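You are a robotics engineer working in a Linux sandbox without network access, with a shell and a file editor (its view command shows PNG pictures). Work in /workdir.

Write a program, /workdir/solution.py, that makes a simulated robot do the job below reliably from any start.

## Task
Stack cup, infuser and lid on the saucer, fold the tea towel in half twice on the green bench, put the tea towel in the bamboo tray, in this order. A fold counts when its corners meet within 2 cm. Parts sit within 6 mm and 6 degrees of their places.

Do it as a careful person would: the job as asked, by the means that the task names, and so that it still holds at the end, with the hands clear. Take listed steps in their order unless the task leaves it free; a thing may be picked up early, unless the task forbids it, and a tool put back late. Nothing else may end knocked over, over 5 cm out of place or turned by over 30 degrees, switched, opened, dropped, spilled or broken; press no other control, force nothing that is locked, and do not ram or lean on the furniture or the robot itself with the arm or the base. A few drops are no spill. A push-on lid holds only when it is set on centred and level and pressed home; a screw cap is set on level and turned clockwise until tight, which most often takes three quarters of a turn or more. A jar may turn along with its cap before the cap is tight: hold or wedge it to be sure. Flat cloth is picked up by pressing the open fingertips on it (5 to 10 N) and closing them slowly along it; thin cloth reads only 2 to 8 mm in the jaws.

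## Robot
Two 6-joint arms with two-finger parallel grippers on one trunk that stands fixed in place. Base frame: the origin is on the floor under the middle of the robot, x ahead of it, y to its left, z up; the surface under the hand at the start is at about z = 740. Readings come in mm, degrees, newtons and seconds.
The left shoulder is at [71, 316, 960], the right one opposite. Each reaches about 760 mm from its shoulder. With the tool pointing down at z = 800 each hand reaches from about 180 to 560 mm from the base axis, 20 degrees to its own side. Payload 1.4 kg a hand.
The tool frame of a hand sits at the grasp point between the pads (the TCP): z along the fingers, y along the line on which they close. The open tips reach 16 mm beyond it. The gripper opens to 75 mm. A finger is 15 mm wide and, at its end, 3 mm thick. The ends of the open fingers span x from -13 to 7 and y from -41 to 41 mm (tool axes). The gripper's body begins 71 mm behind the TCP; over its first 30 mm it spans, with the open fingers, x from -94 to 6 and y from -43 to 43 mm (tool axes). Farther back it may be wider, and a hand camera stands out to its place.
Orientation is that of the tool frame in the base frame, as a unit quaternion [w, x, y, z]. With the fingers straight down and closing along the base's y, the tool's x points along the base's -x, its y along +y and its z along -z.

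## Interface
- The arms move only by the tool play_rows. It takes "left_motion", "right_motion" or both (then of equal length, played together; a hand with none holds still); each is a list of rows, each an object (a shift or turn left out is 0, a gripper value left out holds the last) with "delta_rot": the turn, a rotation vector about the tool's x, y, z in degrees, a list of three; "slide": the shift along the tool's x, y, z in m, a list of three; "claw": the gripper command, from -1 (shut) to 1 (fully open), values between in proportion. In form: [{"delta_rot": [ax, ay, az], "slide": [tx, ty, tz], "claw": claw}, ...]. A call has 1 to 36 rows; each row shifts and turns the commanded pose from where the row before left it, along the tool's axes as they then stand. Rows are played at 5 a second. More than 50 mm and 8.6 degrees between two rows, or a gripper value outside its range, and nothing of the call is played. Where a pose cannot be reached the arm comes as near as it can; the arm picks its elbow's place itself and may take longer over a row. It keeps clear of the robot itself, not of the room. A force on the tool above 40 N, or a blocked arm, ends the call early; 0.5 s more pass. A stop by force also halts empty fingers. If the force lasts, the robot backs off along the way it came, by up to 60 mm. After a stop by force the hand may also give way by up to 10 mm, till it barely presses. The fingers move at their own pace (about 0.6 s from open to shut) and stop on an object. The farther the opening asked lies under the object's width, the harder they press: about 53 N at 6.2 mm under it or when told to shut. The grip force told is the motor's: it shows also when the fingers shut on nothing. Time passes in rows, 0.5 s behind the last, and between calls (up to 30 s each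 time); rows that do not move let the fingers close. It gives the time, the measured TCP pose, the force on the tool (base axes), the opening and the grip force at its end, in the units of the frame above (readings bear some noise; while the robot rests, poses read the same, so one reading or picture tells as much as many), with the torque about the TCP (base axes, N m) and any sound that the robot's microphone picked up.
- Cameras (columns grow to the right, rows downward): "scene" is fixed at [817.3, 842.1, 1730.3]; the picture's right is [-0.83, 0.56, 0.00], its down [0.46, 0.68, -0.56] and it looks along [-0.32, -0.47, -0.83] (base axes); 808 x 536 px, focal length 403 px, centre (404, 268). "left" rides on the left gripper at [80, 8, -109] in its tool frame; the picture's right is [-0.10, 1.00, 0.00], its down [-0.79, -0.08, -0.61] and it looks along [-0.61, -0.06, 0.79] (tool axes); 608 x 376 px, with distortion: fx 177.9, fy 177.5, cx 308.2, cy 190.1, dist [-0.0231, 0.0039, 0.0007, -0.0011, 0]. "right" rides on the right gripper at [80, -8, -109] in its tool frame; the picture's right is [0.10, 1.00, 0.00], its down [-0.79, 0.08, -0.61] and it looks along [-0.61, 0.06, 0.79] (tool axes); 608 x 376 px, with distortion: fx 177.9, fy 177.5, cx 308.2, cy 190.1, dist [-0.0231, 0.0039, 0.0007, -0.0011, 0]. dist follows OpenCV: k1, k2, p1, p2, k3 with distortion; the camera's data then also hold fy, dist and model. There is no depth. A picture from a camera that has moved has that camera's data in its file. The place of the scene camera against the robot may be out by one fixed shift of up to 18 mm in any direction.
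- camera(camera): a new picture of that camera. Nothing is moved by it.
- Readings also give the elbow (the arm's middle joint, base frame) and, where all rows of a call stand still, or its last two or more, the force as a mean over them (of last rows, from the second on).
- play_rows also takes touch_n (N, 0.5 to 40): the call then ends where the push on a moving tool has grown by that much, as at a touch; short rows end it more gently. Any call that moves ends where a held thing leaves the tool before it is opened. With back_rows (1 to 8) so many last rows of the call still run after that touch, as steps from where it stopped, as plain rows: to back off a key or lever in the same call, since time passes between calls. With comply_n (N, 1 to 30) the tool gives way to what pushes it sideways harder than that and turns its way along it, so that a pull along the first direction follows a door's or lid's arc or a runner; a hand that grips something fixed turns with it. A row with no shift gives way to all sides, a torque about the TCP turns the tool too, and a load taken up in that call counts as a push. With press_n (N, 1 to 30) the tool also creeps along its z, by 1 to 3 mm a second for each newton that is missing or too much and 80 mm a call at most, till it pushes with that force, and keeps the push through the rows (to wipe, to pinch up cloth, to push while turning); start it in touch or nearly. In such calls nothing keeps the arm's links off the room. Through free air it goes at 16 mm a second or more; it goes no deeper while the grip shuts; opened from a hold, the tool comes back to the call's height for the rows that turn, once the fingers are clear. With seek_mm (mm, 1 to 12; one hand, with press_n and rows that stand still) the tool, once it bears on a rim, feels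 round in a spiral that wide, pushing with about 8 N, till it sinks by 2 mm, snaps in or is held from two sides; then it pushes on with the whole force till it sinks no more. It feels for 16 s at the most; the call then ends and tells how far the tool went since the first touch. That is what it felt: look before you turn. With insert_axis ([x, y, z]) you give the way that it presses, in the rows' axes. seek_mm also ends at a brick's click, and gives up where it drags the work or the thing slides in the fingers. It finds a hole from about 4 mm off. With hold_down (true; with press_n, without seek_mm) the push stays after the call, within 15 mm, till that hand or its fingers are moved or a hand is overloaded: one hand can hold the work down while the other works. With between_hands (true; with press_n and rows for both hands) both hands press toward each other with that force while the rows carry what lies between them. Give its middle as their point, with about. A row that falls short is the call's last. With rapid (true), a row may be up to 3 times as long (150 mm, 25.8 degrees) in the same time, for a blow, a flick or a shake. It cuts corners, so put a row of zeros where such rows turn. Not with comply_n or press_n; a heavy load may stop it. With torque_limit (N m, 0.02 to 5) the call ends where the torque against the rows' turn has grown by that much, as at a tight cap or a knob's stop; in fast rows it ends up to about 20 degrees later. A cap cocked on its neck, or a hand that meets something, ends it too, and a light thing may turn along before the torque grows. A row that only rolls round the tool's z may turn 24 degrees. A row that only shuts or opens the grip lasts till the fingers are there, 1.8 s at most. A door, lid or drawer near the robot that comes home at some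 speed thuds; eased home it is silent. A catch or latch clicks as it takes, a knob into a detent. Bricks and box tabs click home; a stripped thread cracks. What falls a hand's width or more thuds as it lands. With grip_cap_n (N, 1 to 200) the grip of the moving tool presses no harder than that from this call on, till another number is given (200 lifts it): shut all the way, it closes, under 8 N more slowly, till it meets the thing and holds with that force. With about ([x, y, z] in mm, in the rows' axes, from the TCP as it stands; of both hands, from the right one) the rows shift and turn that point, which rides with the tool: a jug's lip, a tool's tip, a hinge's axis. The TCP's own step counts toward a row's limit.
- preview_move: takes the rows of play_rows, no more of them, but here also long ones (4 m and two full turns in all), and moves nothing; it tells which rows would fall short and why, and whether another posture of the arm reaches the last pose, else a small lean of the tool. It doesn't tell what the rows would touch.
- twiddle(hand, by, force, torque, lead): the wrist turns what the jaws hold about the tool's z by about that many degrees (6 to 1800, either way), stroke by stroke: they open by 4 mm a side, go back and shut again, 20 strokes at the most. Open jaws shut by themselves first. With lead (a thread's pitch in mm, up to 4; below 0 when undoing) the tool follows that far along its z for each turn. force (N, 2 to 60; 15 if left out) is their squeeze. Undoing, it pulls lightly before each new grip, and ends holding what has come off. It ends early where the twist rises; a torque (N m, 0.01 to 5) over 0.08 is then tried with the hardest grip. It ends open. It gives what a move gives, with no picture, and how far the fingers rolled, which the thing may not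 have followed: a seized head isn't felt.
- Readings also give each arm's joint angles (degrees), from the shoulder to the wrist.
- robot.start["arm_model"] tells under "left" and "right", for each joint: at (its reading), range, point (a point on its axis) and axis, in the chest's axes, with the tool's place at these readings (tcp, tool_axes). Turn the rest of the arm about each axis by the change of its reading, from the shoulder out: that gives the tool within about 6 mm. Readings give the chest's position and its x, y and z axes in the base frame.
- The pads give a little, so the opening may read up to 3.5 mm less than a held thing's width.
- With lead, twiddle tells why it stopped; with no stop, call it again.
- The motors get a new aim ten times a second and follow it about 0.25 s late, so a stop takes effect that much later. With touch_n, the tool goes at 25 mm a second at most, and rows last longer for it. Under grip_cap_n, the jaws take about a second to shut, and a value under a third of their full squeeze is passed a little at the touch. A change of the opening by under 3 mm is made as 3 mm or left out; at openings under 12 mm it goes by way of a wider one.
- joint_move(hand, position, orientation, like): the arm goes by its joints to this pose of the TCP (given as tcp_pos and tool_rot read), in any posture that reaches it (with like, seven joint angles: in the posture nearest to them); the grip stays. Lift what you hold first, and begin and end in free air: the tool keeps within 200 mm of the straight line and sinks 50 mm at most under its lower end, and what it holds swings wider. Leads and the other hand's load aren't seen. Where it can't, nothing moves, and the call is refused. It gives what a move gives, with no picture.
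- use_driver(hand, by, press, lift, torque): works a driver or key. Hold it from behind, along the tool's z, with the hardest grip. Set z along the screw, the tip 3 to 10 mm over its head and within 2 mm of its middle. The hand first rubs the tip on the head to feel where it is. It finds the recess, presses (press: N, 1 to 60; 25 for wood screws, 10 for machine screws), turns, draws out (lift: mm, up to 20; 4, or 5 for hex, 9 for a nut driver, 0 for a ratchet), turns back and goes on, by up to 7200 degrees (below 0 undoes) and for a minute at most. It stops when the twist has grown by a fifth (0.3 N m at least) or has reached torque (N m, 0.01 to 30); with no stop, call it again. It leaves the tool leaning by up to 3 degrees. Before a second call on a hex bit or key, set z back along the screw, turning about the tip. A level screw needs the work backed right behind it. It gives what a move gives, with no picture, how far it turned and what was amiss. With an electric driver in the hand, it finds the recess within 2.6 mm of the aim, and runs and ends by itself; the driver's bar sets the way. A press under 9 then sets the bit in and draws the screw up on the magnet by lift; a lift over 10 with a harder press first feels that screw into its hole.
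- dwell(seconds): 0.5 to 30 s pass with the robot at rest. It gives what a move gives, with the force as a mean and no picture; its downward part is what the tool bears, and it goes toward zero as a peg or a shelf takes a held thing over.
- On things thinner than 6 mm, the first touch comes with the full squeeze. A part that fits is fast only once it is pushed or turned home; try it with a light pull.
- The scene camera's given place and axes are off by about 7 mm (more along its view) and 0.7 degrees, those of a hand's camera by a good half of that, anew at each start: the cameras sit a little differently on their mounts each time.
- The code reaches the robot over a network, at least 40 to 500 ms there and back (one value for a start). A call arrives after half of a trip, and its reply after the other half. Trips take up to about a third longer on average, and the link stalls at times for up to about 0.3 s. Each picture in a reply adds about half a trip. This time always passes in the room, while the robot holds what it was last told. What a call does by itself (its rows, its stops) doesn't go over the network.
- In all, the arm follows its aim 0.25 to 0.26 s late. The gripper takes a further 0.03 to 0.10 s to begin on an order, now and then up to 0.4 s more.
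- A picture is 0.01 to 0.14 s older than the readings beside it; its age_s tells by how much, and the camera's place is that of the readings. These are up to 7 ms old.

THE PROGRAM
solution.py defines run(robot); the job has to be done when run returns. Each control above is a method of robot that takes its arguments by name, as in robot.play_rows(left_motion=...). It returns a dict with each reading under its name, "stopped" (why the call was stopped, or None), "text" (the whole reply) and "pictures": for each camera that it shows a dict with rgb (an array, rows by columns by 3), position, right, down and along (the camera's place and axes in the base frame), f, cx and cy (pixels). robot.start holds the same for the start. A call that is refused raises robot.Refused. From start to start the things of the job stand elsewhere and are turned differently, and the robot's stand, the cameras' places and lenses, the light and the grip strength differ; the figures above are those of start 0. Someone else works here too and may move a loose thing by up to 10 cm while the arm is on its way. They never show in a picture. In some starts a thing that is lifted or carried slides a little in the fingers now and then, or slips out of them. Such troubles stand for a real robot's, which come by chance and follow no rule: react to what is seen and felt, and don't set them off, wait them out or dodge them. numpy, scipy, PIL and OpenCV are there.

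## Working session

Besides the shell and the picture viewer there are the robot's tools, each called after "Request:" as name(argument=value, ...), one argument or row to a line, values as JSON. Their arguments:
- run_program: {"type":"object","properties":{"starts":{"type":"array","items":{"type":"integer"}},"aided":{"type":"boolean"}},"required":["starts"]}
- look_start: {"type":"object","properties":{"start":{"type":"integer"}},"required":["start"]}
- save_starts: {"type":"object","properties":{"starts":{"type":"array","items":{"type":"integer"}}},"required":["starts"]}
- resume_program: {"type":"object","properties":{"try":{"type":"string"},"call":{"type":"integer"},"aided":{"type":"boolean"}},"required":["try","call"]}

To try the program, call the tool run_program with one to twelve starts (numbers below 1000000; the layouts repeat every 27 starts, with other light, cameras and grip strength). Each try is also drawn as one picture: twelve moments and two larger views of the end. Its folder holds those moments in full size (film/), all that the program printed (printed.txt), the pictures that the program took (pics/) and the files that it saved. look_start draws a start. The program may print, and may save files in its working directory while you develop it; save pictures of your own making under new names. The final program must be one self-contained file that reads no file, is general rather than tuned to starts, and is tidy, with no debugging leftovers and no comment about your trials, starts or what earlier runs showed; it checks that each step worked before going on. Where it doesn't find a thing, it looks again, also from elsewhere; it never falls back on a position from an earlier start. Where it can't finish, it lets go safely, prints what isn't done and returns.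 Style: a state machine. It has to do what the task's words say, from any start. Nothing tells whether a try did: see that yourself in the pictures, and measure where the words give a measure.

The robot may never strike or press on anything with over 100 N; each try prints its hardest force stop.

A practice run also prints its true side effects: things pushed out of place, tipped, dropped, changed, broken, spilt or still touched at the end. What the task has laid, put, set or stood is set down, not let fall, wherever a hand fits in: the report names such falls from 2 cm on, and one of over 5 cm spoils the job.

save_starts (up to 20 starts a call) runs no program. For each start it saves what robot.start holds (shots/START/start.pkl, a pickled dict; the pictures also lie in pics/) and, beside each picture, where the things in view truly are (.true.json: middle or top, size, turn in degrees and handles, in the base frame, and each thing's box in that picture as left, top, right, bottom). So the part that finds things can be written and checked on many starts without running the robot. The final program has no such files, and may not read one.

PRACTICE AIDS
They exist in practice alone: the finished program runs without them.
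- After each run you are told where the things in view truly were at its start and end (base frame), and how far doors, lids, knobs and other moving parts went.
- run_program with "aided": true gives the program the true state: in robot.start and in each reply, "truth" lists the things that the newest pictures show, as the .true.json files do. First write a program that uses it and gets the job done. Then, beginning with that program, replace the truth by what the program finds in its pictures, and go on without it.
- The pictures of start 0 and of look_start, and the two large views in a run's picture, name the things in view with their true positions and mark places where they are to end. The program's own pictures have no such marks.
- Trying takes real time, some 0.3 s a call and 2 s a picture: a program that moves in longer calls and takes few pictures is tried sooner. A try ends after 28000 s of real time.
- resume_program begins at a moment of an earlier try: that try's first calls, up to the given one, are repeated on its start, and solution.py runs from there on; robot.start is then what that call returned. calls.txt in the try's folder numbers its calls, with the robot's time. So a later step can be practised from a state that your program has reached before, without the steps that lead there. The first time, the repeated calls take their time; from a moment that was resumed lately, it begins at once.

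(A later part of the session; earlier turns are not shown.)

```bash
cd /workdir; for s in 87 88 99; do echo == $s; sed -n '/state first_fold/,/FOUND 1/p' runs/147_start$s/notes.txt | grep -v 'station\|way\|tray' | cut -c1-190; done
```

```text
== 87
[29 26] state first_fold
[34 32] towel [456,-56] yaw 1.1 d[313,316] w[456,459] || err [[2,-1],[-1,-3],[1,-3],[1,2]] top 743.0
[40 42] pressed [-0.7,-0.3,4.2] [3.8,0.5,2.7]
[44 54] PINCHED [2.4,2.2] [2.2,1.1] 40.15 [463,-56] yaw 2.5 d[315,318] w[417,418] || err [[-1,-1],[-2,1],[2,-2],[1,0]] top 757.0
[45 54] easing 74.00 [452.5,40.0,0.0] {'left': 0, 'right': 0} [-5.8,0.1,7.3,0.1,0.1,0.1,0.1,0.1,0.1,0.1,0.1] [-7.3,-3.3,0.1,0.1,0.1,0.1,0.1,0.1,0.1,0.1,0.1]
[46 60] hang [2.4,2.2]
[57 77] ledge 5.28 10.53 [322.6,45.6,762.9] [565.8,-24.8,763.1]
[57 77] !TUCKED || HALF [1,7,2] [-2,13,2] yaw -14.6 at [[244,-125,741],[550,-208,741]] top 775.0
[59 82] hang [2.4,2.2]
[70 100] ledge 6.60 11.32 [320.7,47.6,762.5] [564.0,-23.6,764.6]
[70 100] !TUCKED || HALF [0,9,2] [-4,14,2] yaw -14.6 at [[243,-127,741],[549,-209,741]] top 777.0
[72 105] hang [2.4,2.2]
[83 122] ledge 2.19 6.55 [323.6,47.4,764.1] [566.6,-25.9,764.2]
[87 125] ledge 1.94 7.03 [322.3,49.7,762.3] [565.4,-23.4,761.0]
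[91 128] ledge 1.80 6.68 [323.1,52.2,763.4] [565.0,-23.6,763.4]
[95 131] ledge 2.09 6.25 [326.0,54.7,764.7] [566.9,-23.8,768.1]
[99 135] ledge 1.72 6.60 [324.9,56.9,764.8] [565.1,-24.2,759.9]
[103 138] ledge 2.25 6.34 [326.9,61.6,763.8] [565.7,-24.0,763.9]
[107 141] ledge 4.32 6.44 [327.5,62.6,764.4] [566.0,-24.0,764.3]
[111 148] state find_towel
[116 151] towel [427,-58] yaw -16.9 d[321,325] w[229,221] || HALF [-3,6,1] [-4,9,2] yaw -16.1 at [[244,-122,741],[548,-211,741]] top 754.0
[116 151] !FOUND 1 [427,-58] yaw -16.9 d[321,325] w[229,221] || HALF [-3,6,1] [-4,9,2] yaw -16.1 at [[244,-122,741],[548,-211,741]] top 754.0
== 88
[10 6] state first_fold
[15 11] towel [446,57] yaw 6.7 d[310,306] w[461,460] || err [[-1,-3],[-1,0],[-3,4],[6,5]] top 752.0
[21 20] pressed [0.2,-1.0,3.2] [7.3,3.8,1.2]
[25 23] PINCHED [2.0,2.0] [9.0,-10.8] 40.21 [452,58] yaw 8.3 d[316,313] w[421,420] || err [[-2,1],[-2,1],[0,2],[3,6]] top 757.0
[26 23] easing 74.00 [448.7,79.1,0.0] {'left': 0, 'right': 0} [-7.6,0.2,0.2,0.2,0.2,0.2,0.2,0.2,0.2,0.2,0.2] [-13.4,-16.2,0.3,0.3,0.3,0.3,0.3,0.3,0.3,0.3,-3.1]
[27 29] hang [2.0,2.0]
[38 45] ledge 1.74 9.11 [318.5,80.5,764.4] [562.0,15.8,764.9]
[38 45] !TUCKED || HALF [2,3,2] [-2,12,2] yaw -14.6 at [[238,-84,741],[545,-168,741]] top 778.0
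[40 50] hang [2.0,2.0]
[51 66] ledge 3.11 5.76 [318.2,81.1,762.5] [560.5,15.1,761.0]
[55 69] ledge 3.43 5.45 [320.0,84.3,763.8] [561.5,17.3,760.7]
[59 72] ledge 3.19 5.88 [320.2,87.7,764.6] [562.9,19.6,764.4]
[63 74] ledge 3.32 5.45 [321.0,90.3,763.8] [560.6,17.6,760.9]
[67 77] ledge 2.81 5.68 [320.5,94.3,762.9] [561.8,17.6,761.1]
[71 80] ledge 3.30 5.86 [322.2,96.1,764.4] [562.1,18.7,763.2]
[75 82] ledge 4.70 5.22 [323.3,99.8,764.0] [562.8,18.5,763.8]
[79 89] state find_towel
[84 92] towel [421,-16] yaw -14.7 d[322,319] w[230,229] || HALF [-2,8,1] [-5,6,2] yaw -14.8 at [[240,-88,741],[547,-168,741]] top 754.0
[84 92] !FOUND 1 [421,-16] yaw -14.7 d[322,319] w[230,229] || HALF [-2,8,1] [-5,6,2] yaw -14.8 at [[240,-88,741],[547,-168,741]] top 754.0
== 99
[29 24] state first_fold
[34 28] towel [458,-95] yaw 2.5 d[314,316] w[454,458] || err [[1,0],[-1,-1],[2,-1],[1,1]] top 744.0
[40 36] pressed [1.6,0.6,2.8] [5.5,-0.3,2.4]
[44 48] PINCHED [2.6,1.9] [3.3,-0.9] 39.23 [463,-95] yaw 3.4 d[314,318] w[415,418] || err [[0,1],[-2,1],[3,-1],[0,0]] top 757.0
[45 48] easing 74.00 [452.8,21.7,0.0] {'left': 0, 'right': 0} [-6.3,-0.1,10.8,-0.1,-0.1,3.5,-0.1,-0.1,-0.1,-0.1,-0.1] [-7.8,-0.1,-0.1,-0.1,-0.1,-0.1,-0.1,-0.1,-0.1,-0.1,-0.1]
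[46 54] hang [2.6,1.9]
[57 69] ledge 9.42 15.22 [323.6,26.6,764.0] [565.7,-42.1,762.5]
[57 69] !TUCKED || HALF [-6,-31,1] [-5,-8,0] yaw -15.6 at [[260,-116,741],[547,-209,741]] top 776.0
[59 74] hang [2.6,1.9]
[70 90] ledge 12.69 14.65 [323.9,27.3,764.6] [567.4,-39.1,764.5]
[70 90] !TUCKED || HALF [-9,-34,2] [-10,1,2] yaw -18.0 at [[267,-111,741],[547,-220,741]] top 777.0
[72 94] hang [2.6,1.9]
[83 110] ledge 12.07 14.90 [323.7,26.6,764.8] [567.4,-40.2,763.8]
[87 116] state find_towel
[92 119] towel [398,-71] yaw -13.7 d[268,260] w[217,224] || HALF [-9,-33,2] [-5,10,2] yaw -17.7 at [[267,-110,741],[546,-222,741]] top 765.0
[92 119] !FOUND 1 [398,-71] yaw -13.7 d[268,260] w[217,224] || HALF [-9,-33,2] [-5,10,2] yaw -17.7 at [[267,-110,741],[546,-222,741]] top 765.0
```

```bash
cd /workdir; ls; wc -l src/*.py; cat dev/variants.txt; cat solution.py
```

```text
dev
pics
runs
shots
solution.py
src
start0
  208 src/a_geometry.py
  399 src/b_pictures.py
  170 src/c_parts.py
  128 src/d_outlines.py
  221 src/e_body.py
  273 src/f_stack.py
  512 src/g_towel.py
  138 src/h_job.py
 2049 total
{'all': {'CLOTH': 1, 'STOP': 2, 'CAP': 200}, 57: {'CLOTH': 0, 'STOP': 1, 'CAP': 240, 'name': 'relay'}, 81: {'name': 's0', 'SECOND_SKEW': 0}, 84: {'name': 's0', 'SECOND_SKEW': 0}, 87: {'name': 's0', 'SECOND_SKEW': 0}, 104: {'name': 's0', 'SECOND_SKEW': 0}, 82: {'name': 's3', 'SECOND_SKEW': 3}, 88: {'name': 's3', 'SECOND_SKEW': 3}, 94: {'name': 's3', 'SECOND_SKEW': 3}, 100: {'name': 's3', 'SECOND_SKEW': 3}, 83: {'name': 's6', 'SECOND_SKEW': 6}, 89: {'name': 's6', 'SECOND_SKEW': 6}, 99: {'name': 's6', 'SECOND_SKEW': 6}}import sys;sys.path.insert(0,'/workdir/dev')
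from full import run
```

```bash
cd /workdir; cat src/g_towel.py src/h_job.py
```

```text
# ---------------------------------------------------------------------------- folding

PINCH_OPENING, PINCH_PRESS = 48.0, 7.5
PINCH_INSET, SLACK = 35.0, 35.0
THINNEST = 0.8
NEAREST_HEM, SPINE_Y = 294.0, 40.0
SWING_TIME = 2.5
LEDGE, TUCKED = 4.8, (-6.0, 7.0)
SECOND_SKEW, LEDGE_ROLL = 0.0, 0.4
SPINE_TILT, SPINE_INSET = 22, 1.5
LEDGE_TILT, LEDGE_INSET, LEDGE_PRESS = 28, 2.6, 11.0
RUN_UP, TURN_SPAN, TURN_OPENING, TURN_PRESS = 80.0, 83.0, 12.0, 4.0
BITE, BITE_HEIGHT, BITE_PRESS = 50.0, 4.0, 12.0

# Stations of a crease on its way down: how far before its end, how high, and the hands' lean.
# The first arc goes back a little once the lower layer has touched, which leaves that one flat.
FIRST_ARC = ((235, 258, 0), (203, 230, 0), (185, 219, 0), (220, 221, 0), (202, 193, 0),
             (140, 150, 0), (75, 95, 0), (42, 50, 0), (30, 24, 0))
SECOND_ARC = ((209, 167, 0), (185, 135, 4), (120, 99, 16), (75, 52, 32), (50, 26, 40),
              (20, 22, 40), (0, 6, 40))
# Stations of the folded towel's crease: how far past the tray's side, and how high.
TOW_ARC = ((-70, 45), (-20, 60), (30, 60), (80, 50))

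# How the first fold may be laid, the best first: turned, with a lean, farther out, farther right.
FIRST_WAYS = sorted(product(range(-15, -46, -6), (0, 12, 24), (0, 25, 50, 75), (0, 25, 50)),
                    key=lambda way: np.dot(way, (-1, 1.5, 0.3, 0.3)))
# How the folded towel may be turned, the best first: off the tray's middle, farther back from the
# tray, and with the left hand's yaw and tilt.
TURN_WAYS = sorted(product((0, 20, 40, 60), range(0, 241, 40), (50, 70, 90), (20, 5)),
                   key=lambda way: np.dot(way, (3, 0.5, 1, -1)))
# How a hand may depart from the axes wished for it, the least first.
LEANS = sorted(product(range(-60, 61, 4), range(-32, 33, 4)),
               key=lambda lean: np.abs(lean) @ (0.4, 1) + 1e-3 * np.dot(lean, lean))
SKEWS = sorted(product(range(0, 21, 2), range(-18, 19, 3)),
               key=lambda skew: np.abs(skew) @ (0.5, 1))


def on_tips(point, height, R):
    """The tool's pose with its fingertips so high over a place."""
    return Pose(at(point, height) - TIP * R[:, 2], R)


def tips(pose):
    return pose.apply([0, 0, TIP])


def raised(poses, height):
    return {hand: pose.shifted(height * UP) for hand, pose in poses.items()}


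def direct(poses):
    return {hand: [pose] for hand, pose in poses.items()}


class Folder:
    """Folds the towel: both hands lift each fold by the ends of its crease and lay it down.

    The first fold leaves a narrow ledge of the lower layer uncovered, so that the second pinch
    gets hold of that layer too."""

    def __init__(self, body, stacker):
        self.body, self.stacker = body, stacker
        self.towel = self.tray = self.size = self.grasps = self.crease = None
        self.folds = 0
        self.confirmed = False

    @property
    def bench_edge(self):
        return self.body.calibration.bench.p[0] - BENCH_HALF[0]

    @property
    def near_hem(self):
        """How near the towel may lie: on the bench, and with room for a hand beside the trunk."""
        return max(self.bench_edge + 15, NEAREST_HEM)

    @property
    def lane(self):
        """From where to where the bench is free between the tray and the saucer."""
        return self.tray.corners[:, 1].max(), self.stacker.where[SAUCER].p[1] - SAUCER.radius

    def blocks(self):
        if self.tray is None:
            return self.stacker.blocks()
        half = np.ptp(self.tray.corners, axis=0)[:2] / 2
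        return self.stacker.blocks() + [Block(self.tray.middle, half, 0.0, BENCH_Z + TRAY_HEIGHT)]

    def look(self, *names):
        pictures = [self.body.look(name) for name in names or (*HANDS, "scene")]
        for part, pose in self.stacker.where.items():
            part.hide(pictures, pose)
        return pictures

    def find_towel(self, pictures):
        towel = Outline.find(pictures, self.body.calibration.bench, "cloth", 1.0, "blue")
        if towel is None:
            raise Trouble("the towel is not to be seen")
        self.towel = towel
        note("towel", towel)

    def find_tray(self, pictures):
        tray = Outline.find(pictures, self.body.calibration.bench, "wood", TRAY_HEIGHT)
        if tray is None:
            raise Trouble("the tray is not to be seen")
        self.tray = tray
        note("tray", tray)

    def survey(self, ahead=0.0):
        """Find the towel and the tray from above."""
        middle = 0.5 * self.body.calibration.bench.p[1] - 30
        self.body.travel({hand: self.reaching(hand, [310 + ahead, middle + 220 * SIDE[hand]], 220,
                                              pointing_down(-10 * SIDE[hand]), towards(0))
                          for hand in HANDS}, self.blocks(), PINCH_OPENING)
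        pictures, was = self.look(), self.towel
        self.find_tray(pictures)
        self.find_towel(pictures)
        self.confirmed = was is not None and norm(self.towel.corners - was.corners).max() < 8
        if not self.folds:
            self.size = self.towel.size

    def look_again(self):
        """Take new pictures, and make sure that the towel has stayed where it was."""
        pictures = self.look()
        if not (self.confirmed or self.towel.stays(pictures, 2.0)):
            raise Trouble("the towel is not where it was")
        if not self.tray.stays(pictures, TRAY_HEIGHT):
            raise Trouble("the tray is not where it was")
        self.towel = self.towel.fit(pictures, "cloth", 1.0, 5.0)
        note("towel", self.towel)
        return dict(zip(HANDS, pictures))

    def reaching(self, hand, point, height, R, axis):
        """The pose in reach that is nearest to the one wished.

        It leans about the given axis rather than across it."""
        for about, across in LEANS:
            pose = on_tips(point, height, turn(about * axis) @ turn(across * np.cross(axis, UP)) @ R)
            if self.body.reaches(hand, pose, 24.0 if height < 30 else 12.0):
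                return pose
        raise Trouble(f"a place is out of the {hand} hand's reach")

    def touches(self, hand, point, yaw, tilt, room=-3.0):
        """The poses in reach with both fingertips on a point; the nearest to the wish first."""
        for more, skew in SKEWS:
            pose = on_tips(point, 0, pointing_down(yaw + skew, tilt + more))
            if (self.body.reaches(hand, pose)
                    and room_for(hand, pose, PINCH_OPENING, self.stacker.blocks()) > room):
                yield pose

    def touching(self, hand, point, yaw, tilt):
        for pose in self.touches(hand, point, yaw, tilt):
            return pose
        raise Trouble(f"the towel is out of the {hand} hand's reach")

    def press(self, poses, force=PINCH_PRESS):
        """Set the open fingertips on the cloth. Returns the options that keep them pressed."""
        body = self.body
        body.lead(direct(raised(poses, 16)))
        body.settle(raised(poses, 14))
        body.move(direct(raised(poses, 5)), speed=40)
        down = unit(sum(-UP @ pose.R for pose in poses.values()))
        pressing = {"press_n": force, "insert_axis": down.tolist()}
        body.play({hand: [{}] * 6 for hand in poses}, **pressing)
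        note("pressed", *(body.pose(hand).p - pose.p for hand, pose in poses.items()))
        return pressing

    def shift_needed(self):
        """How the spread towel has to move for both hands to get at its middle line."""
        towel, (right, left) = self.towel, self.lane
        shift = self.near_hem - towel.point(-1, 0)[0]
        half = np.ptp(towel.corners[:, 1]) / 2 + 12
        goal = min(max(np.clip(towel.middle[1], -90, 50), right + half), left - half)
        aside = goal - towel.middle[1]
        needed = not -35 < shift < 7 or towel.middle[1] < -130 and aside > 20
        return needed * np.array([shift + 8 * np.sign(shift), aside, 0.0])

    def slide(self, shift):
        """Draw the towel over the bench, with the fingertips pressed on its leading side."""
        body, ahead = self.body, 0.8 * np.sign(shift[0])
        for tilt in range(0, 46, 3):
            poses = {}
            for hand in HANDS:
                point = self.towel.point(ahead, 0.6 * SIDE[hand])
                poses[hand] = on_tips(point, 0, pointing_down(bearing(hand, point), tilt))
            if all(body.reaches(hand, pose.shifted(way), 20) for hand, pose in poses.items()
                   for way in (0 * UP, 50 * UP, shift, shift + 50 * UP)):
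                break
        note("slide", shift, tilt)
        body.travel(raised(poses, 50), self.blocks(), PINCH_OPENING)
        self.look_again()
        pressing = self.press(poses)
        apart = {hand: [0, 7 * SIDE[hand], 0] for hand in HANDS}
        body.move({hand: [body.pose(hand).shifted(share * (shift + apart[hand])) for share in (0.5, 1)]
                   for hand in HANDS}, speed=50, **pressing)
        body.step({hand: 50 * UP for hand in HANDS})

    def laying(self, way, end, yaw, arc, leans):
        """The hands' ways from their pinch: up till the towel hangs free, and down along an arc.

        None if they are out of reach, or too near to something."""
        middle, axis = sum(map(tips, self.grasps.values())) / 2, np.cross(UP, way)
        stations = [(middle, 60, 0, 0.2), (middle, arc[0][1] - 50, 0, 1)]
        stations += [(end - before * way, height, lean, 1) for before, height, lean in arc]
        paths, blocks = {hand: [] for hand in HANDS}, self.blocks()
        for (place, height, lean, squared), (hand, grasp) in product(stations, self.grasps.items()):
            spin = rot_z(squared * (yaw - self.towel.yaw))
            offset = spin @ (tips(grasp) - middle)
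            R = turn((lean + leans[hand] * (height > 60)) * axis) @ spin @ grasp.R
            try:
                pose = self.reaching(hand, place + offset + unit(offset), height, R, axis)
            except Trouble:
                return None
            if min(block.gaps(balls(hand, pose, 0.0)).min() for block in blocks) < 3:
                return None
            paths[hand].append(pose)
        return paths

    def first_ways(self):
        """Ways to lay the first fold so that its spine comes to lie within the left hand's reach."""
        right, left = self.lane
        for yaw, lean, out, aside in FIRST_WAYS:
            way, (x, y, _) = towards(89 + yaw), (rectangle(self.size / 2) @ rot_z(yaw).T).max(0)
            end = np.array([max(NEAREST_HEM + self.size[0] / 2 + out, self.bench_edge + 10 + x),
                            min(max(SPINE_Y, right + 25 + y), left - 135) - aside, 0])
            if (end[1] - y > right
                    and any(self.touches("left", end + 15 * way, yaw - 90, SPINE_TILT, 10.0))):
                note("way", yaw, lean, out, aside)
                yield way, end, yaw, FIRST_ARC, {"left": lean, "right": 0}

    def second_ways(self):
        """Ways to lay the second fold toward the robot."""
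        y = max(sum(map(tips, self.grasps.values()))[1] / 2, self.lane[0] + 160)
        for aside, out in product((0, -40, 40), (45, 65, 25, 85, 105)):
            end = [self.near_hem + out, y + aside, 0]
            yield towards(180 + SECOND_SKEW), end, 0, SECOND_ARC, {"left": 0, "right": 0}

    def plan_laying(self, ways):
        """The first of these ways of laying down that the arms get through, and the hands' paths."""
        for way, *how in ways:
            paths = self.laying(way, *how)
            if paths and self.body.can(paths):
                note("easing", heading(way), how[0], how[3], *([np.degrees(np.arcsin(-p.R[:, 2] @ way)) for p in paths[h]] for h in HANDS))
                return way, paths
        raise Trouble("the arms would be in each other's way")

    def check_pinch(self, poses, pressing, way, surplus):
        """Make sure that the shut fingers have drawn in both sides of every layer, and that the
        side toward way is longer by the surplus."""
        body, towel = self.body, self.towel
        sides = np.sign((towel.corners - towel.middle) @ way)
        seen = Outline(towel.corners - 17 * sides[:, None] * way).fit(self.look(), "cloth", 1.0, 12.0)
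        drawn = sides @ (towel.corners - seen.corners) @ way / 2
        off = [2 * (seen.middle - tips(body.pose(hand))) @ way - surplus for hand in HANDS]
        note("PINCHED", [body.opening(hand) for hand in HANDS], off, drawn, seen)
        if min(map(body.opening, HANDS)) < THINNEST or drawn < 16 or max(map(abs, off)) > 40:
            body.grip(HANDS, PINCH_OPENING, 10.0, **pressing)
            raise Trouble("the pinch did not take the towel well")
        self.towel = seen
        self.grasps = {hand: on_tips(tips(body.pose(hand)), 0, poses[hand].R) for hand in HANDS}

    def pinch_first(self):
        """Pinch up a crease a little to the right of the middle, with one hand behind the other."""
        body, share = self.body, 1 - 2 * PINCH_INSET / self.size[0]
        places = {"left": (-share, -SLACK / self.size[1]), "right": (share, -SLACK / self.size[1])}
        poses = {hand: self.touching(hand, self.towel.point(*places[hand]), self.towel.yaw, tilt)
                 for hand, tilt in zip(HANDS, (25, 32))}
        body.travel({hand: self.reaching(hand, tips(pose) + [0, 45 * SIDE[hand], 0], 85, pose.R, towards(0))
                     for hand, pose in poses.items()}, self.blocks(), PINCH_OPENING)
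        for hand, picture in self.look_again().items():
            seen = self.towel.fit([picture], "cloth", 1.0, 4.0)
            poses[hand] = on_tips(seen.point(*places[hand]), 0, poses[hand].R)
        pressing = self.press(poses)
        body.grip(HANDS, 0, 10.0, **pressing)
        self.check_pinch(poses, pressing, self.towel.side(0, -1)[1], SLACK)

    def ledge(self, picture, origin, inward):
        """How far the lower layer stands out from under the top one; None if that can't be seen."""
        self.tray.hide(picture, TRAY_HEIGHT)
        edge = cross_section(picture, origin, inward)[0]
        check = None if edge is None else cross_section(picture, origin + edge * inward, inward)[1]
        return None if check is None else (check - FIRST_CHECK + 10) % CHECK_PERIOD - 10

    def side_seen(self, picture, origin, inward):
        """How far inward of a point near it the towel's side lies."""
        self.tray.hide(picture, TRAY_HEIGHT)
        edge = cross_section(picture, origin, inward)[0]
        if edge is None:
            raise Trouble("the towel's side is not in view")
        return edge

    def lift(self, paths):
        """Lift the pinched towel, and make sure that both hands still hold it."""
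        self.body.lead(paths, speed=120)
        note("hang", [self.body.opening(hand) for hand in HANDS])
        if min(map(self.body.opening, HANDS)) < 0.5:
            raise Trouble("the towel has slipped from a hand")

    def release(self, way):
        body = self.body
        body.grip(HANDS, 26)
        body.step({hand: 6 * way + 25 * UP for hand in HANDS})
< truncated lines 303-332 >
...ay_first(self):
        """Lay the towel down folded, and draw its top layer on until the ledge shows under it.

        If the top layer's side has come down tucked under, lift the towel and lay it anew."""
        way, paths = self.plan_laying(self.first_ways())
        self.lift({hand: path[:3] for hand, path in paths.items()})
        for lifts_left in (2, 1, 0):
            self.lower(paths)
            ledges = self.ledges(way)
            if not lifts_left or all(TUCKED[0] < ledge < TUCKED[1] for ledge in ledges.values()):
                break
            note("!TUCKED")
            self.lift({hand: path[:5:-1] + [path[2]] for hand, path in paths.items()})
        goals = {hand: path[-1] for hand, path in paths.items()}
        for _ in range(13):
            if not ledges or np.mean(list(ledges.values())) > LEDGE:
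                break
            for hand in HANDS:
                if ledges.get(hand, 0.0) < LEDGE:
                    goals[hand] = goals[hand].shifted(3 * way)
            self.body.settle(goals, 0.7, 2)
            ledges = self.ledges(way)
        self.release(way)

    def pinch_second(self):
        """Pinch up the middle of the half towel: on its spine, and on the ledge of its open side."""
        body, towel = self.body, self.towel
        poses = {"left": self.touching("left", towel.point(0, 1), towel.yaw - 90, SPINE_TILT),
                 "right": self.touching("right", towel.point(0, -1), towel.yaw + 90, LEDGE_TILT)}
        body.travel(raised(poses, 50), self.blocks(), PINCH_OPENING)
        insets = {"left": SPINE_INSET, "right": 0.0}
        for hand, picture in self.look_again().items():
            origin, inward = self.towel.fit([picture], "cloth", 1.0, 4.0).side(0, SIDE[hand])
            edge = self.side_seen(picture, origin, inward)
            note("side", hand, edge, origin)
            R = turn(-LEDGE_ROLL * (hand == "right") * inward) @ poses[hand].R
            poses[hand] = Pose(origin + (edge + insets[hand]) * inward - R @ FINGERTIP[0], R)
        pressing = self.press_ledge(poses, inward, LEDGE_INSET)
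        body.grip(HANDS, 0, 10.0, **pressing)
        for deeper in (1.0, 2.0):
            if body.opening("right") < 2.0:
                note("!EMPTY", body.opening("left"))
                body.step({"right": 14 * UP})
                body.grip(["right"], PINCH_OPENING, 24.0)
                again = self.press_ledge({"right": poses["right"]}, inward, LEDGE_INSET + deeper)
                body.grip(["right"], 0, 10.0, **again)
        self.check_pinch(poses, pressing, -self.towel.ahead, 0.0)

    def press_ledge(self, poses, inward, inset):
        """Press the hands on the towel, with the lowest corners of the right one's fingertips so
        far inward of its side. Returns the options that keep them pressed."""
        body = self.body
        for tolerance in np.linspace(0.8, 1.4, 7):
            pressing = self.press(poses, LEDGE_PRESS)
            picture, corner = self.look("right")[0], body.pose("right").apply(FINGERTIP[0])
            picture.pose = picture.pose.shifted((BENCH_Z + 1 - corner[2]) * UP)
            off = self.side_seen(picture, at(corner, 0), inward) + inset
            note("corner", off, corner, *(np.array(body.state[h + "_moment"]) @ inward for h in HANDS), *(body.state[h + "_wrist_force"][2] for h in HANDS))
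            if abs(off) < tolerance:
                break
            poses["right"] = poses["right"].shifted(0.8 * off * inward)
        return pressing

    def lay_second(self):
        """Lay the half towel down folded, and draw its layers taut."""
        way, paths = self.plan_laying(self.second_ways())
        self.lift({hand: path[:3] for hand, path in paths.items()})
        self.body.lead({hand: path[3:-2] for hand, path in paths.items()}, speed=100)
        self.body.lead({hand: path[-2:] for hand, path in paths.items()}, speed=70)
        self.release(way)

    def lies_folded(self):
        """Whether the towel's sides are about as long as its folds should make them."""
        size = self.size / [self.folds, 2]
        if self.folds == 2 and self.towel.size[0] > self.towel.size[1]:
            size = size[::-1]
        return abs(np.r_[self.towel.depths - size[0], self.towel.widths - size[1]]).max() < 40

    def bite_pose(self, inner, out, R, opening):
        """The tool's pose with one fingertip on top of the towel and the other beside it."""
        lean = turn(min(20, heading([opening + 3, BITE_HEIGHT])) * np.cross(UP, out))
        return on_tips(inner, BITE_HEIGHT, lean @ R).shifted(opening / 2 * lean @ out)

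    def turning(self, goal, about, yaw, tilt):
        """The fingertips' ways as they turn the folded towel and bring its middle to a goal.

        None if they are out of reach, or too near to something."""
        start, out = self.towel.middle, heading(self.towel.facing(self.crease)[1])
        paths = {hand: [] for hand in HANDS}
        for share, hand in product(np.linspace(0, 1, 9), HANDS):
            facing = out + share * about
            point = start + share * (goal - start) + (TURN_SPAN + 2 * share) * towards(facing - 90 * SIDE[hand])
            R = pointing_down(facing + yaw, tilt) if hand == "left" else pointing_down(facing + 180)
            try:
                pose = self.reaching(hand, point, BITE_HEIGHT, R, towards(bearing(hand, point) + 90))
            except Trouble:
                return None
            if pose.R[2, 2] > -0.87 or room_for(hand, pose, TURN_OPENING, self.stacker.blocks()) < 10:
                return None
            paths[hand].append(pose)
        return paths

    def plan_turning(self):
        """The first way of turning the crease toward the tray that the arms get through."""
        wall, inward = self.tray.side(0, 1)
        about = wrap(heading(inward) - heading(self.towel.facing(self.crease)[1]))
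        nearer = np.sign((self.towel.middle - wall) @ self.tray.ahead) * self.tray.ahead
        for off, back, yaw, tilt in TURN_WAYS:
            goal = wall - (self.size[0] / 4 + RUN_UP + back) * inward + off * nearer
            paths = self.turning(goal, about, yaw, tilt)
            if paths and self.body.can({hand: [path[0].shifted(50 * UP)] + path for hand, path in paths.items()}):
                note("turn", about, off, back, yaw, tilt, goal)
                return paths
        raise Trouble("the towel can't be turned where it lies")

    def line_up(self):
        """Turn the folded towel under the fingertips of both hands, until its crease faces the tray."""
        body, paths = self.body, self.plan_turning()
        starts = {hand: path[0] for hand, path in paths.items()}
        body.travel(raised(starts, 50), self.blocks(), TURN_OPENING)
        self.look_again()
        pressing = self.press(starts, TURN_PRESS)
        self.crease = unit(self.crease + self.tray.side(0, 1)[1])
        body.move({hand: [pose.shifted((body.pose(hand).p - path[0].p) * UP) for pose in path[1:]]
                   for hand, path in paths.items()}, speed=50, spin=25, **pressing)
        body.withdraw()

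    def lined_up(self):
        """Whether the towel's crease lies before the tray's side."""
        (wall, inward), (edge, out) = self.tray.side(0, 1), self.towel.facing(self.crease)
        note("lined", (wall - edge) @ inward, (wall - edge) @ self.tray.ahead, heading(out))
        return abs(wrap(heading(out) - heading(inward))) < 25 and (wall - edge) @ inward > 25

    def bite(self):
        """Take the middle of the crease, where all layers are wrapped in one.

        One fingertip pins the layers, and the other sweeps the crease up against it."""
        body, hand = self.body, "right"
        edge, out = self.towel.facing(self.crease)
        inner, R = edge - BITE * out, self.touching(hand, edge, heading(out) + 90, 0).R
        body.travel({hand: self.bite_pose(inner, out, R, BITE + 16).shifted(70 * UP)},
                    self.blocks(), BITE + 16)
        inner = self.towel.fit([self.look_again()[hand]], "cloth", 5.0, 4.0).facing(out)[0] - BITE * out
        note("bite at", inner, out)
        start = self.bite_pose(inner, out, R, BITE + 16).shifted(2 * UP)
        pressing = self.press({hand: start}, BITE_PRESS)
        for _ in range(5):
            widths = np.linspace(body.opening(hand), 0, 1 + max(2, int(body.opening(hand) / 4)))
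            poses = [self.bite_pose(inner, out, R, max(width, 6)) for width in widths]
            if not body.play({hand: list(map(row, poses, poses[1:], widths[1:])) + [{}] * 2}, **pressing):
                break
        note("!BITTEN", body.opening(hand))
        if body.opening(hand) < 1.5:
            body.grip([hand], BITE, 10.0)
            raise Trouble("the fingers did not take the towel's crease")
        self.grasps, self.crease = {hand: on_tips(inner, 0, R)}, out

    def put_in_tray(self):
        """Draw the towel by its crease over the tray's side, and lay it down within."""
        body, hand = self.body, "right"
        start, (wall, way) = tips(self.grasps[hand]), self.tray.side(0, 1)
        R = rot_z(heading(way) - heading(self.crease)) @ self.grasps[hand].R
        end = self.tray.middle + (self.size[0] / 4 + 14 - BITE) * way
        stations = [(start + 4 * way, 16), *((wall + past * way, height) for past, height in TOW_ARC),
                    (end - 25 * way, 32), (end, 12)]
        path = [self.reaching(hand, point, height, R, np.cross(UP, way)) for point, height in stations]
        for leg in (path[:3], path[3:]):
            body.lead({hand: leg}, speed=80)
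            note("towed", body.opening(hand))
            if body.opening(hand) < THINNEST:
                raise Trouble("the towel has slipped from the hand")
        body.grip([hand], 36, 12.0)
        self.grasps = None
        body.step({hand: -50 * body.pose(hand).R[:, 2]}, 120)
        body.step({hand: 70 * UP})
        note("!END")

    def room_in_tray(self):
        """How far the folded towel keeps within the tray's sides; below zero where it is out."""
        off = (self.towel.middle - self.tray.middle) @ rot_z(self.tray.yaw)
        return min(self.tray.size / 2 - abs(off[:2]) - self.size[::-1] / 4)


# ---------------------------------------------------------------------------- the job

STEPS = STACKING, FOLDING, PUTTING = (
    "stack the tea set", "fold the towel twice", "put the towel in the tray")
TRIES = 4
LOOKOUTS = ((300, 980, 0, 0), (400, 950, 15, 28), (350, 1000, -20, 15), (330, 930, 35, 20))


class Job:
    """The state machine: each state does one step, checks it and returns the next state."""

    def __init__(self, robot):
        self.body = Body(robot)
        self.stacker = Stacker(self.body)
        self.folder = Folder(self.body, self.stacker)
        self.counts = Counter()
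        self.done = set()

    def once_more(self, what, limit=TRIES):
        """Count a repetition of something, and tell whether it is still within its limit."""
        key = what, self.stacker.stacked, self.folder.folds
        self.counts[key] += 1
        return self.counts[key] < limit

    def run(self, state):
        while state:
            note("state", state.__name__)
            try:
                state = state()
            except (Trouble, self.body.robot.Refused) as trouble:
                print(f"{state.__name__}: {trouble}")
                state = self.recover()
        for step in STEPS:
            print("done:" if step in self.done else "not done:", step)

    def recover(self):
        """Let go of what is held. Returns the state that looks anew, or None to give up."""
        try:
            if self.stacker.held is not None:
                self.stacker.put_back()
            if self.folder.grasps is not None:
                self.folder.put_down()
            self.body.withdraw([hand for hand in HANDS if self.body.pose(hand).p[2] < BENCH_Z + 150])
        except (Trouble, self.body.robot.Refused) as trouble:
            print("could not let go:", trouble)
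            return None
        if not self.once_more("trouble"):
            return None
        return self.find_parts if self.stacker.stacked < len(STACK) else self.find_towel

    def look_out(self, x, z, yaw, tilt):
        self.body.travel({hand: Pose(np.array([x, 300 * SIDE[hand], z]), pointing_down(yaw * SIDE[hand], tilt))
                          for hand in HANDS}, self.folder.blocks(), FULL_OPENING)
        return [self.body.look(hand) for hand in HANDS]

    def find_parts(self):
        first = self.counts["trouble", self.stacker.stacked, 0]
        pictures = [self.body.look("scene")]
        for k in (first, first + 1):
            pictures += self.look_out(*LOOKOUTS[k % len(LOOKOUTS)])[:1]
        self.stacker.find_all(pictures)
        return self.take_part

    def take_part(self):
        self.stacker.take()
        return self.seat_part

    def seat_part(self):
        self.stacker.seat()
        return self.check_part

    def check_part(self):
        if not self.stacker.sits_well():
            if not self.once_more("seat", 2):
                raise Trouble(f"the {self.stacker.base.name} does not sit well")
            self.stacker.stacked -= 1
        if self.stacker.stacked < len(STACK):
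            return self.take_part
        self.done.add(STACKING)
        return self.find_towel

    def find_towel(self):
        folder = self.folder
        folder.survey(30.0 * self.counts["trouble", len(STACK), folder.folds])
        note("!FOUND", folder.folds, folder.towel)
        if folder.folds == 2 and folder.room_in_tray() > -140:
            return self.check_tray
        if folder.folds:
            return self.check_fold
        if folder.shift_needed().any() and self.once_more("slide"):
            return self.slide_towel
        return self.first_fold

    def slide_towel(self):
        self.folder.slide(self.folder.shift_needed())
        return self.find_towel

    def first_fold(self):
        self.folder.pinch_first()
        self.folder.lay_first()
        return self.find_towel

    def second_fold(self):
        self.folder.pinch_second()
        self.folder.lay_second()
        return self.find_towel

    def check_fold(self):
        if not self.folder.lies_folded():
            raise Trouble("the towel does not lie folded")
        if self.folder.folds == 1:
            return self.second_fold
        self.done.add(FOLDING)
        if self.folder.lined_up() or not self.once_more("turn", 3):
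            return self.move_towel
        return self.turn_towel

    def turn_towel(self):
        self.folder.line_up()
        return self.find_towel

    def move_towel(self):
        self.folder.bite()
        self.folder.put_in_tray()
        return self.find_towel

    def check_tray(self):
        if self.folder.room_in_tray() < -5:
            raise Trouble("the towel lies across the tray's side")
        self.done.add(PUTTING)
        return None


def run(robot):
    job = Job(robot)
    job.run(job.find_parts)
```

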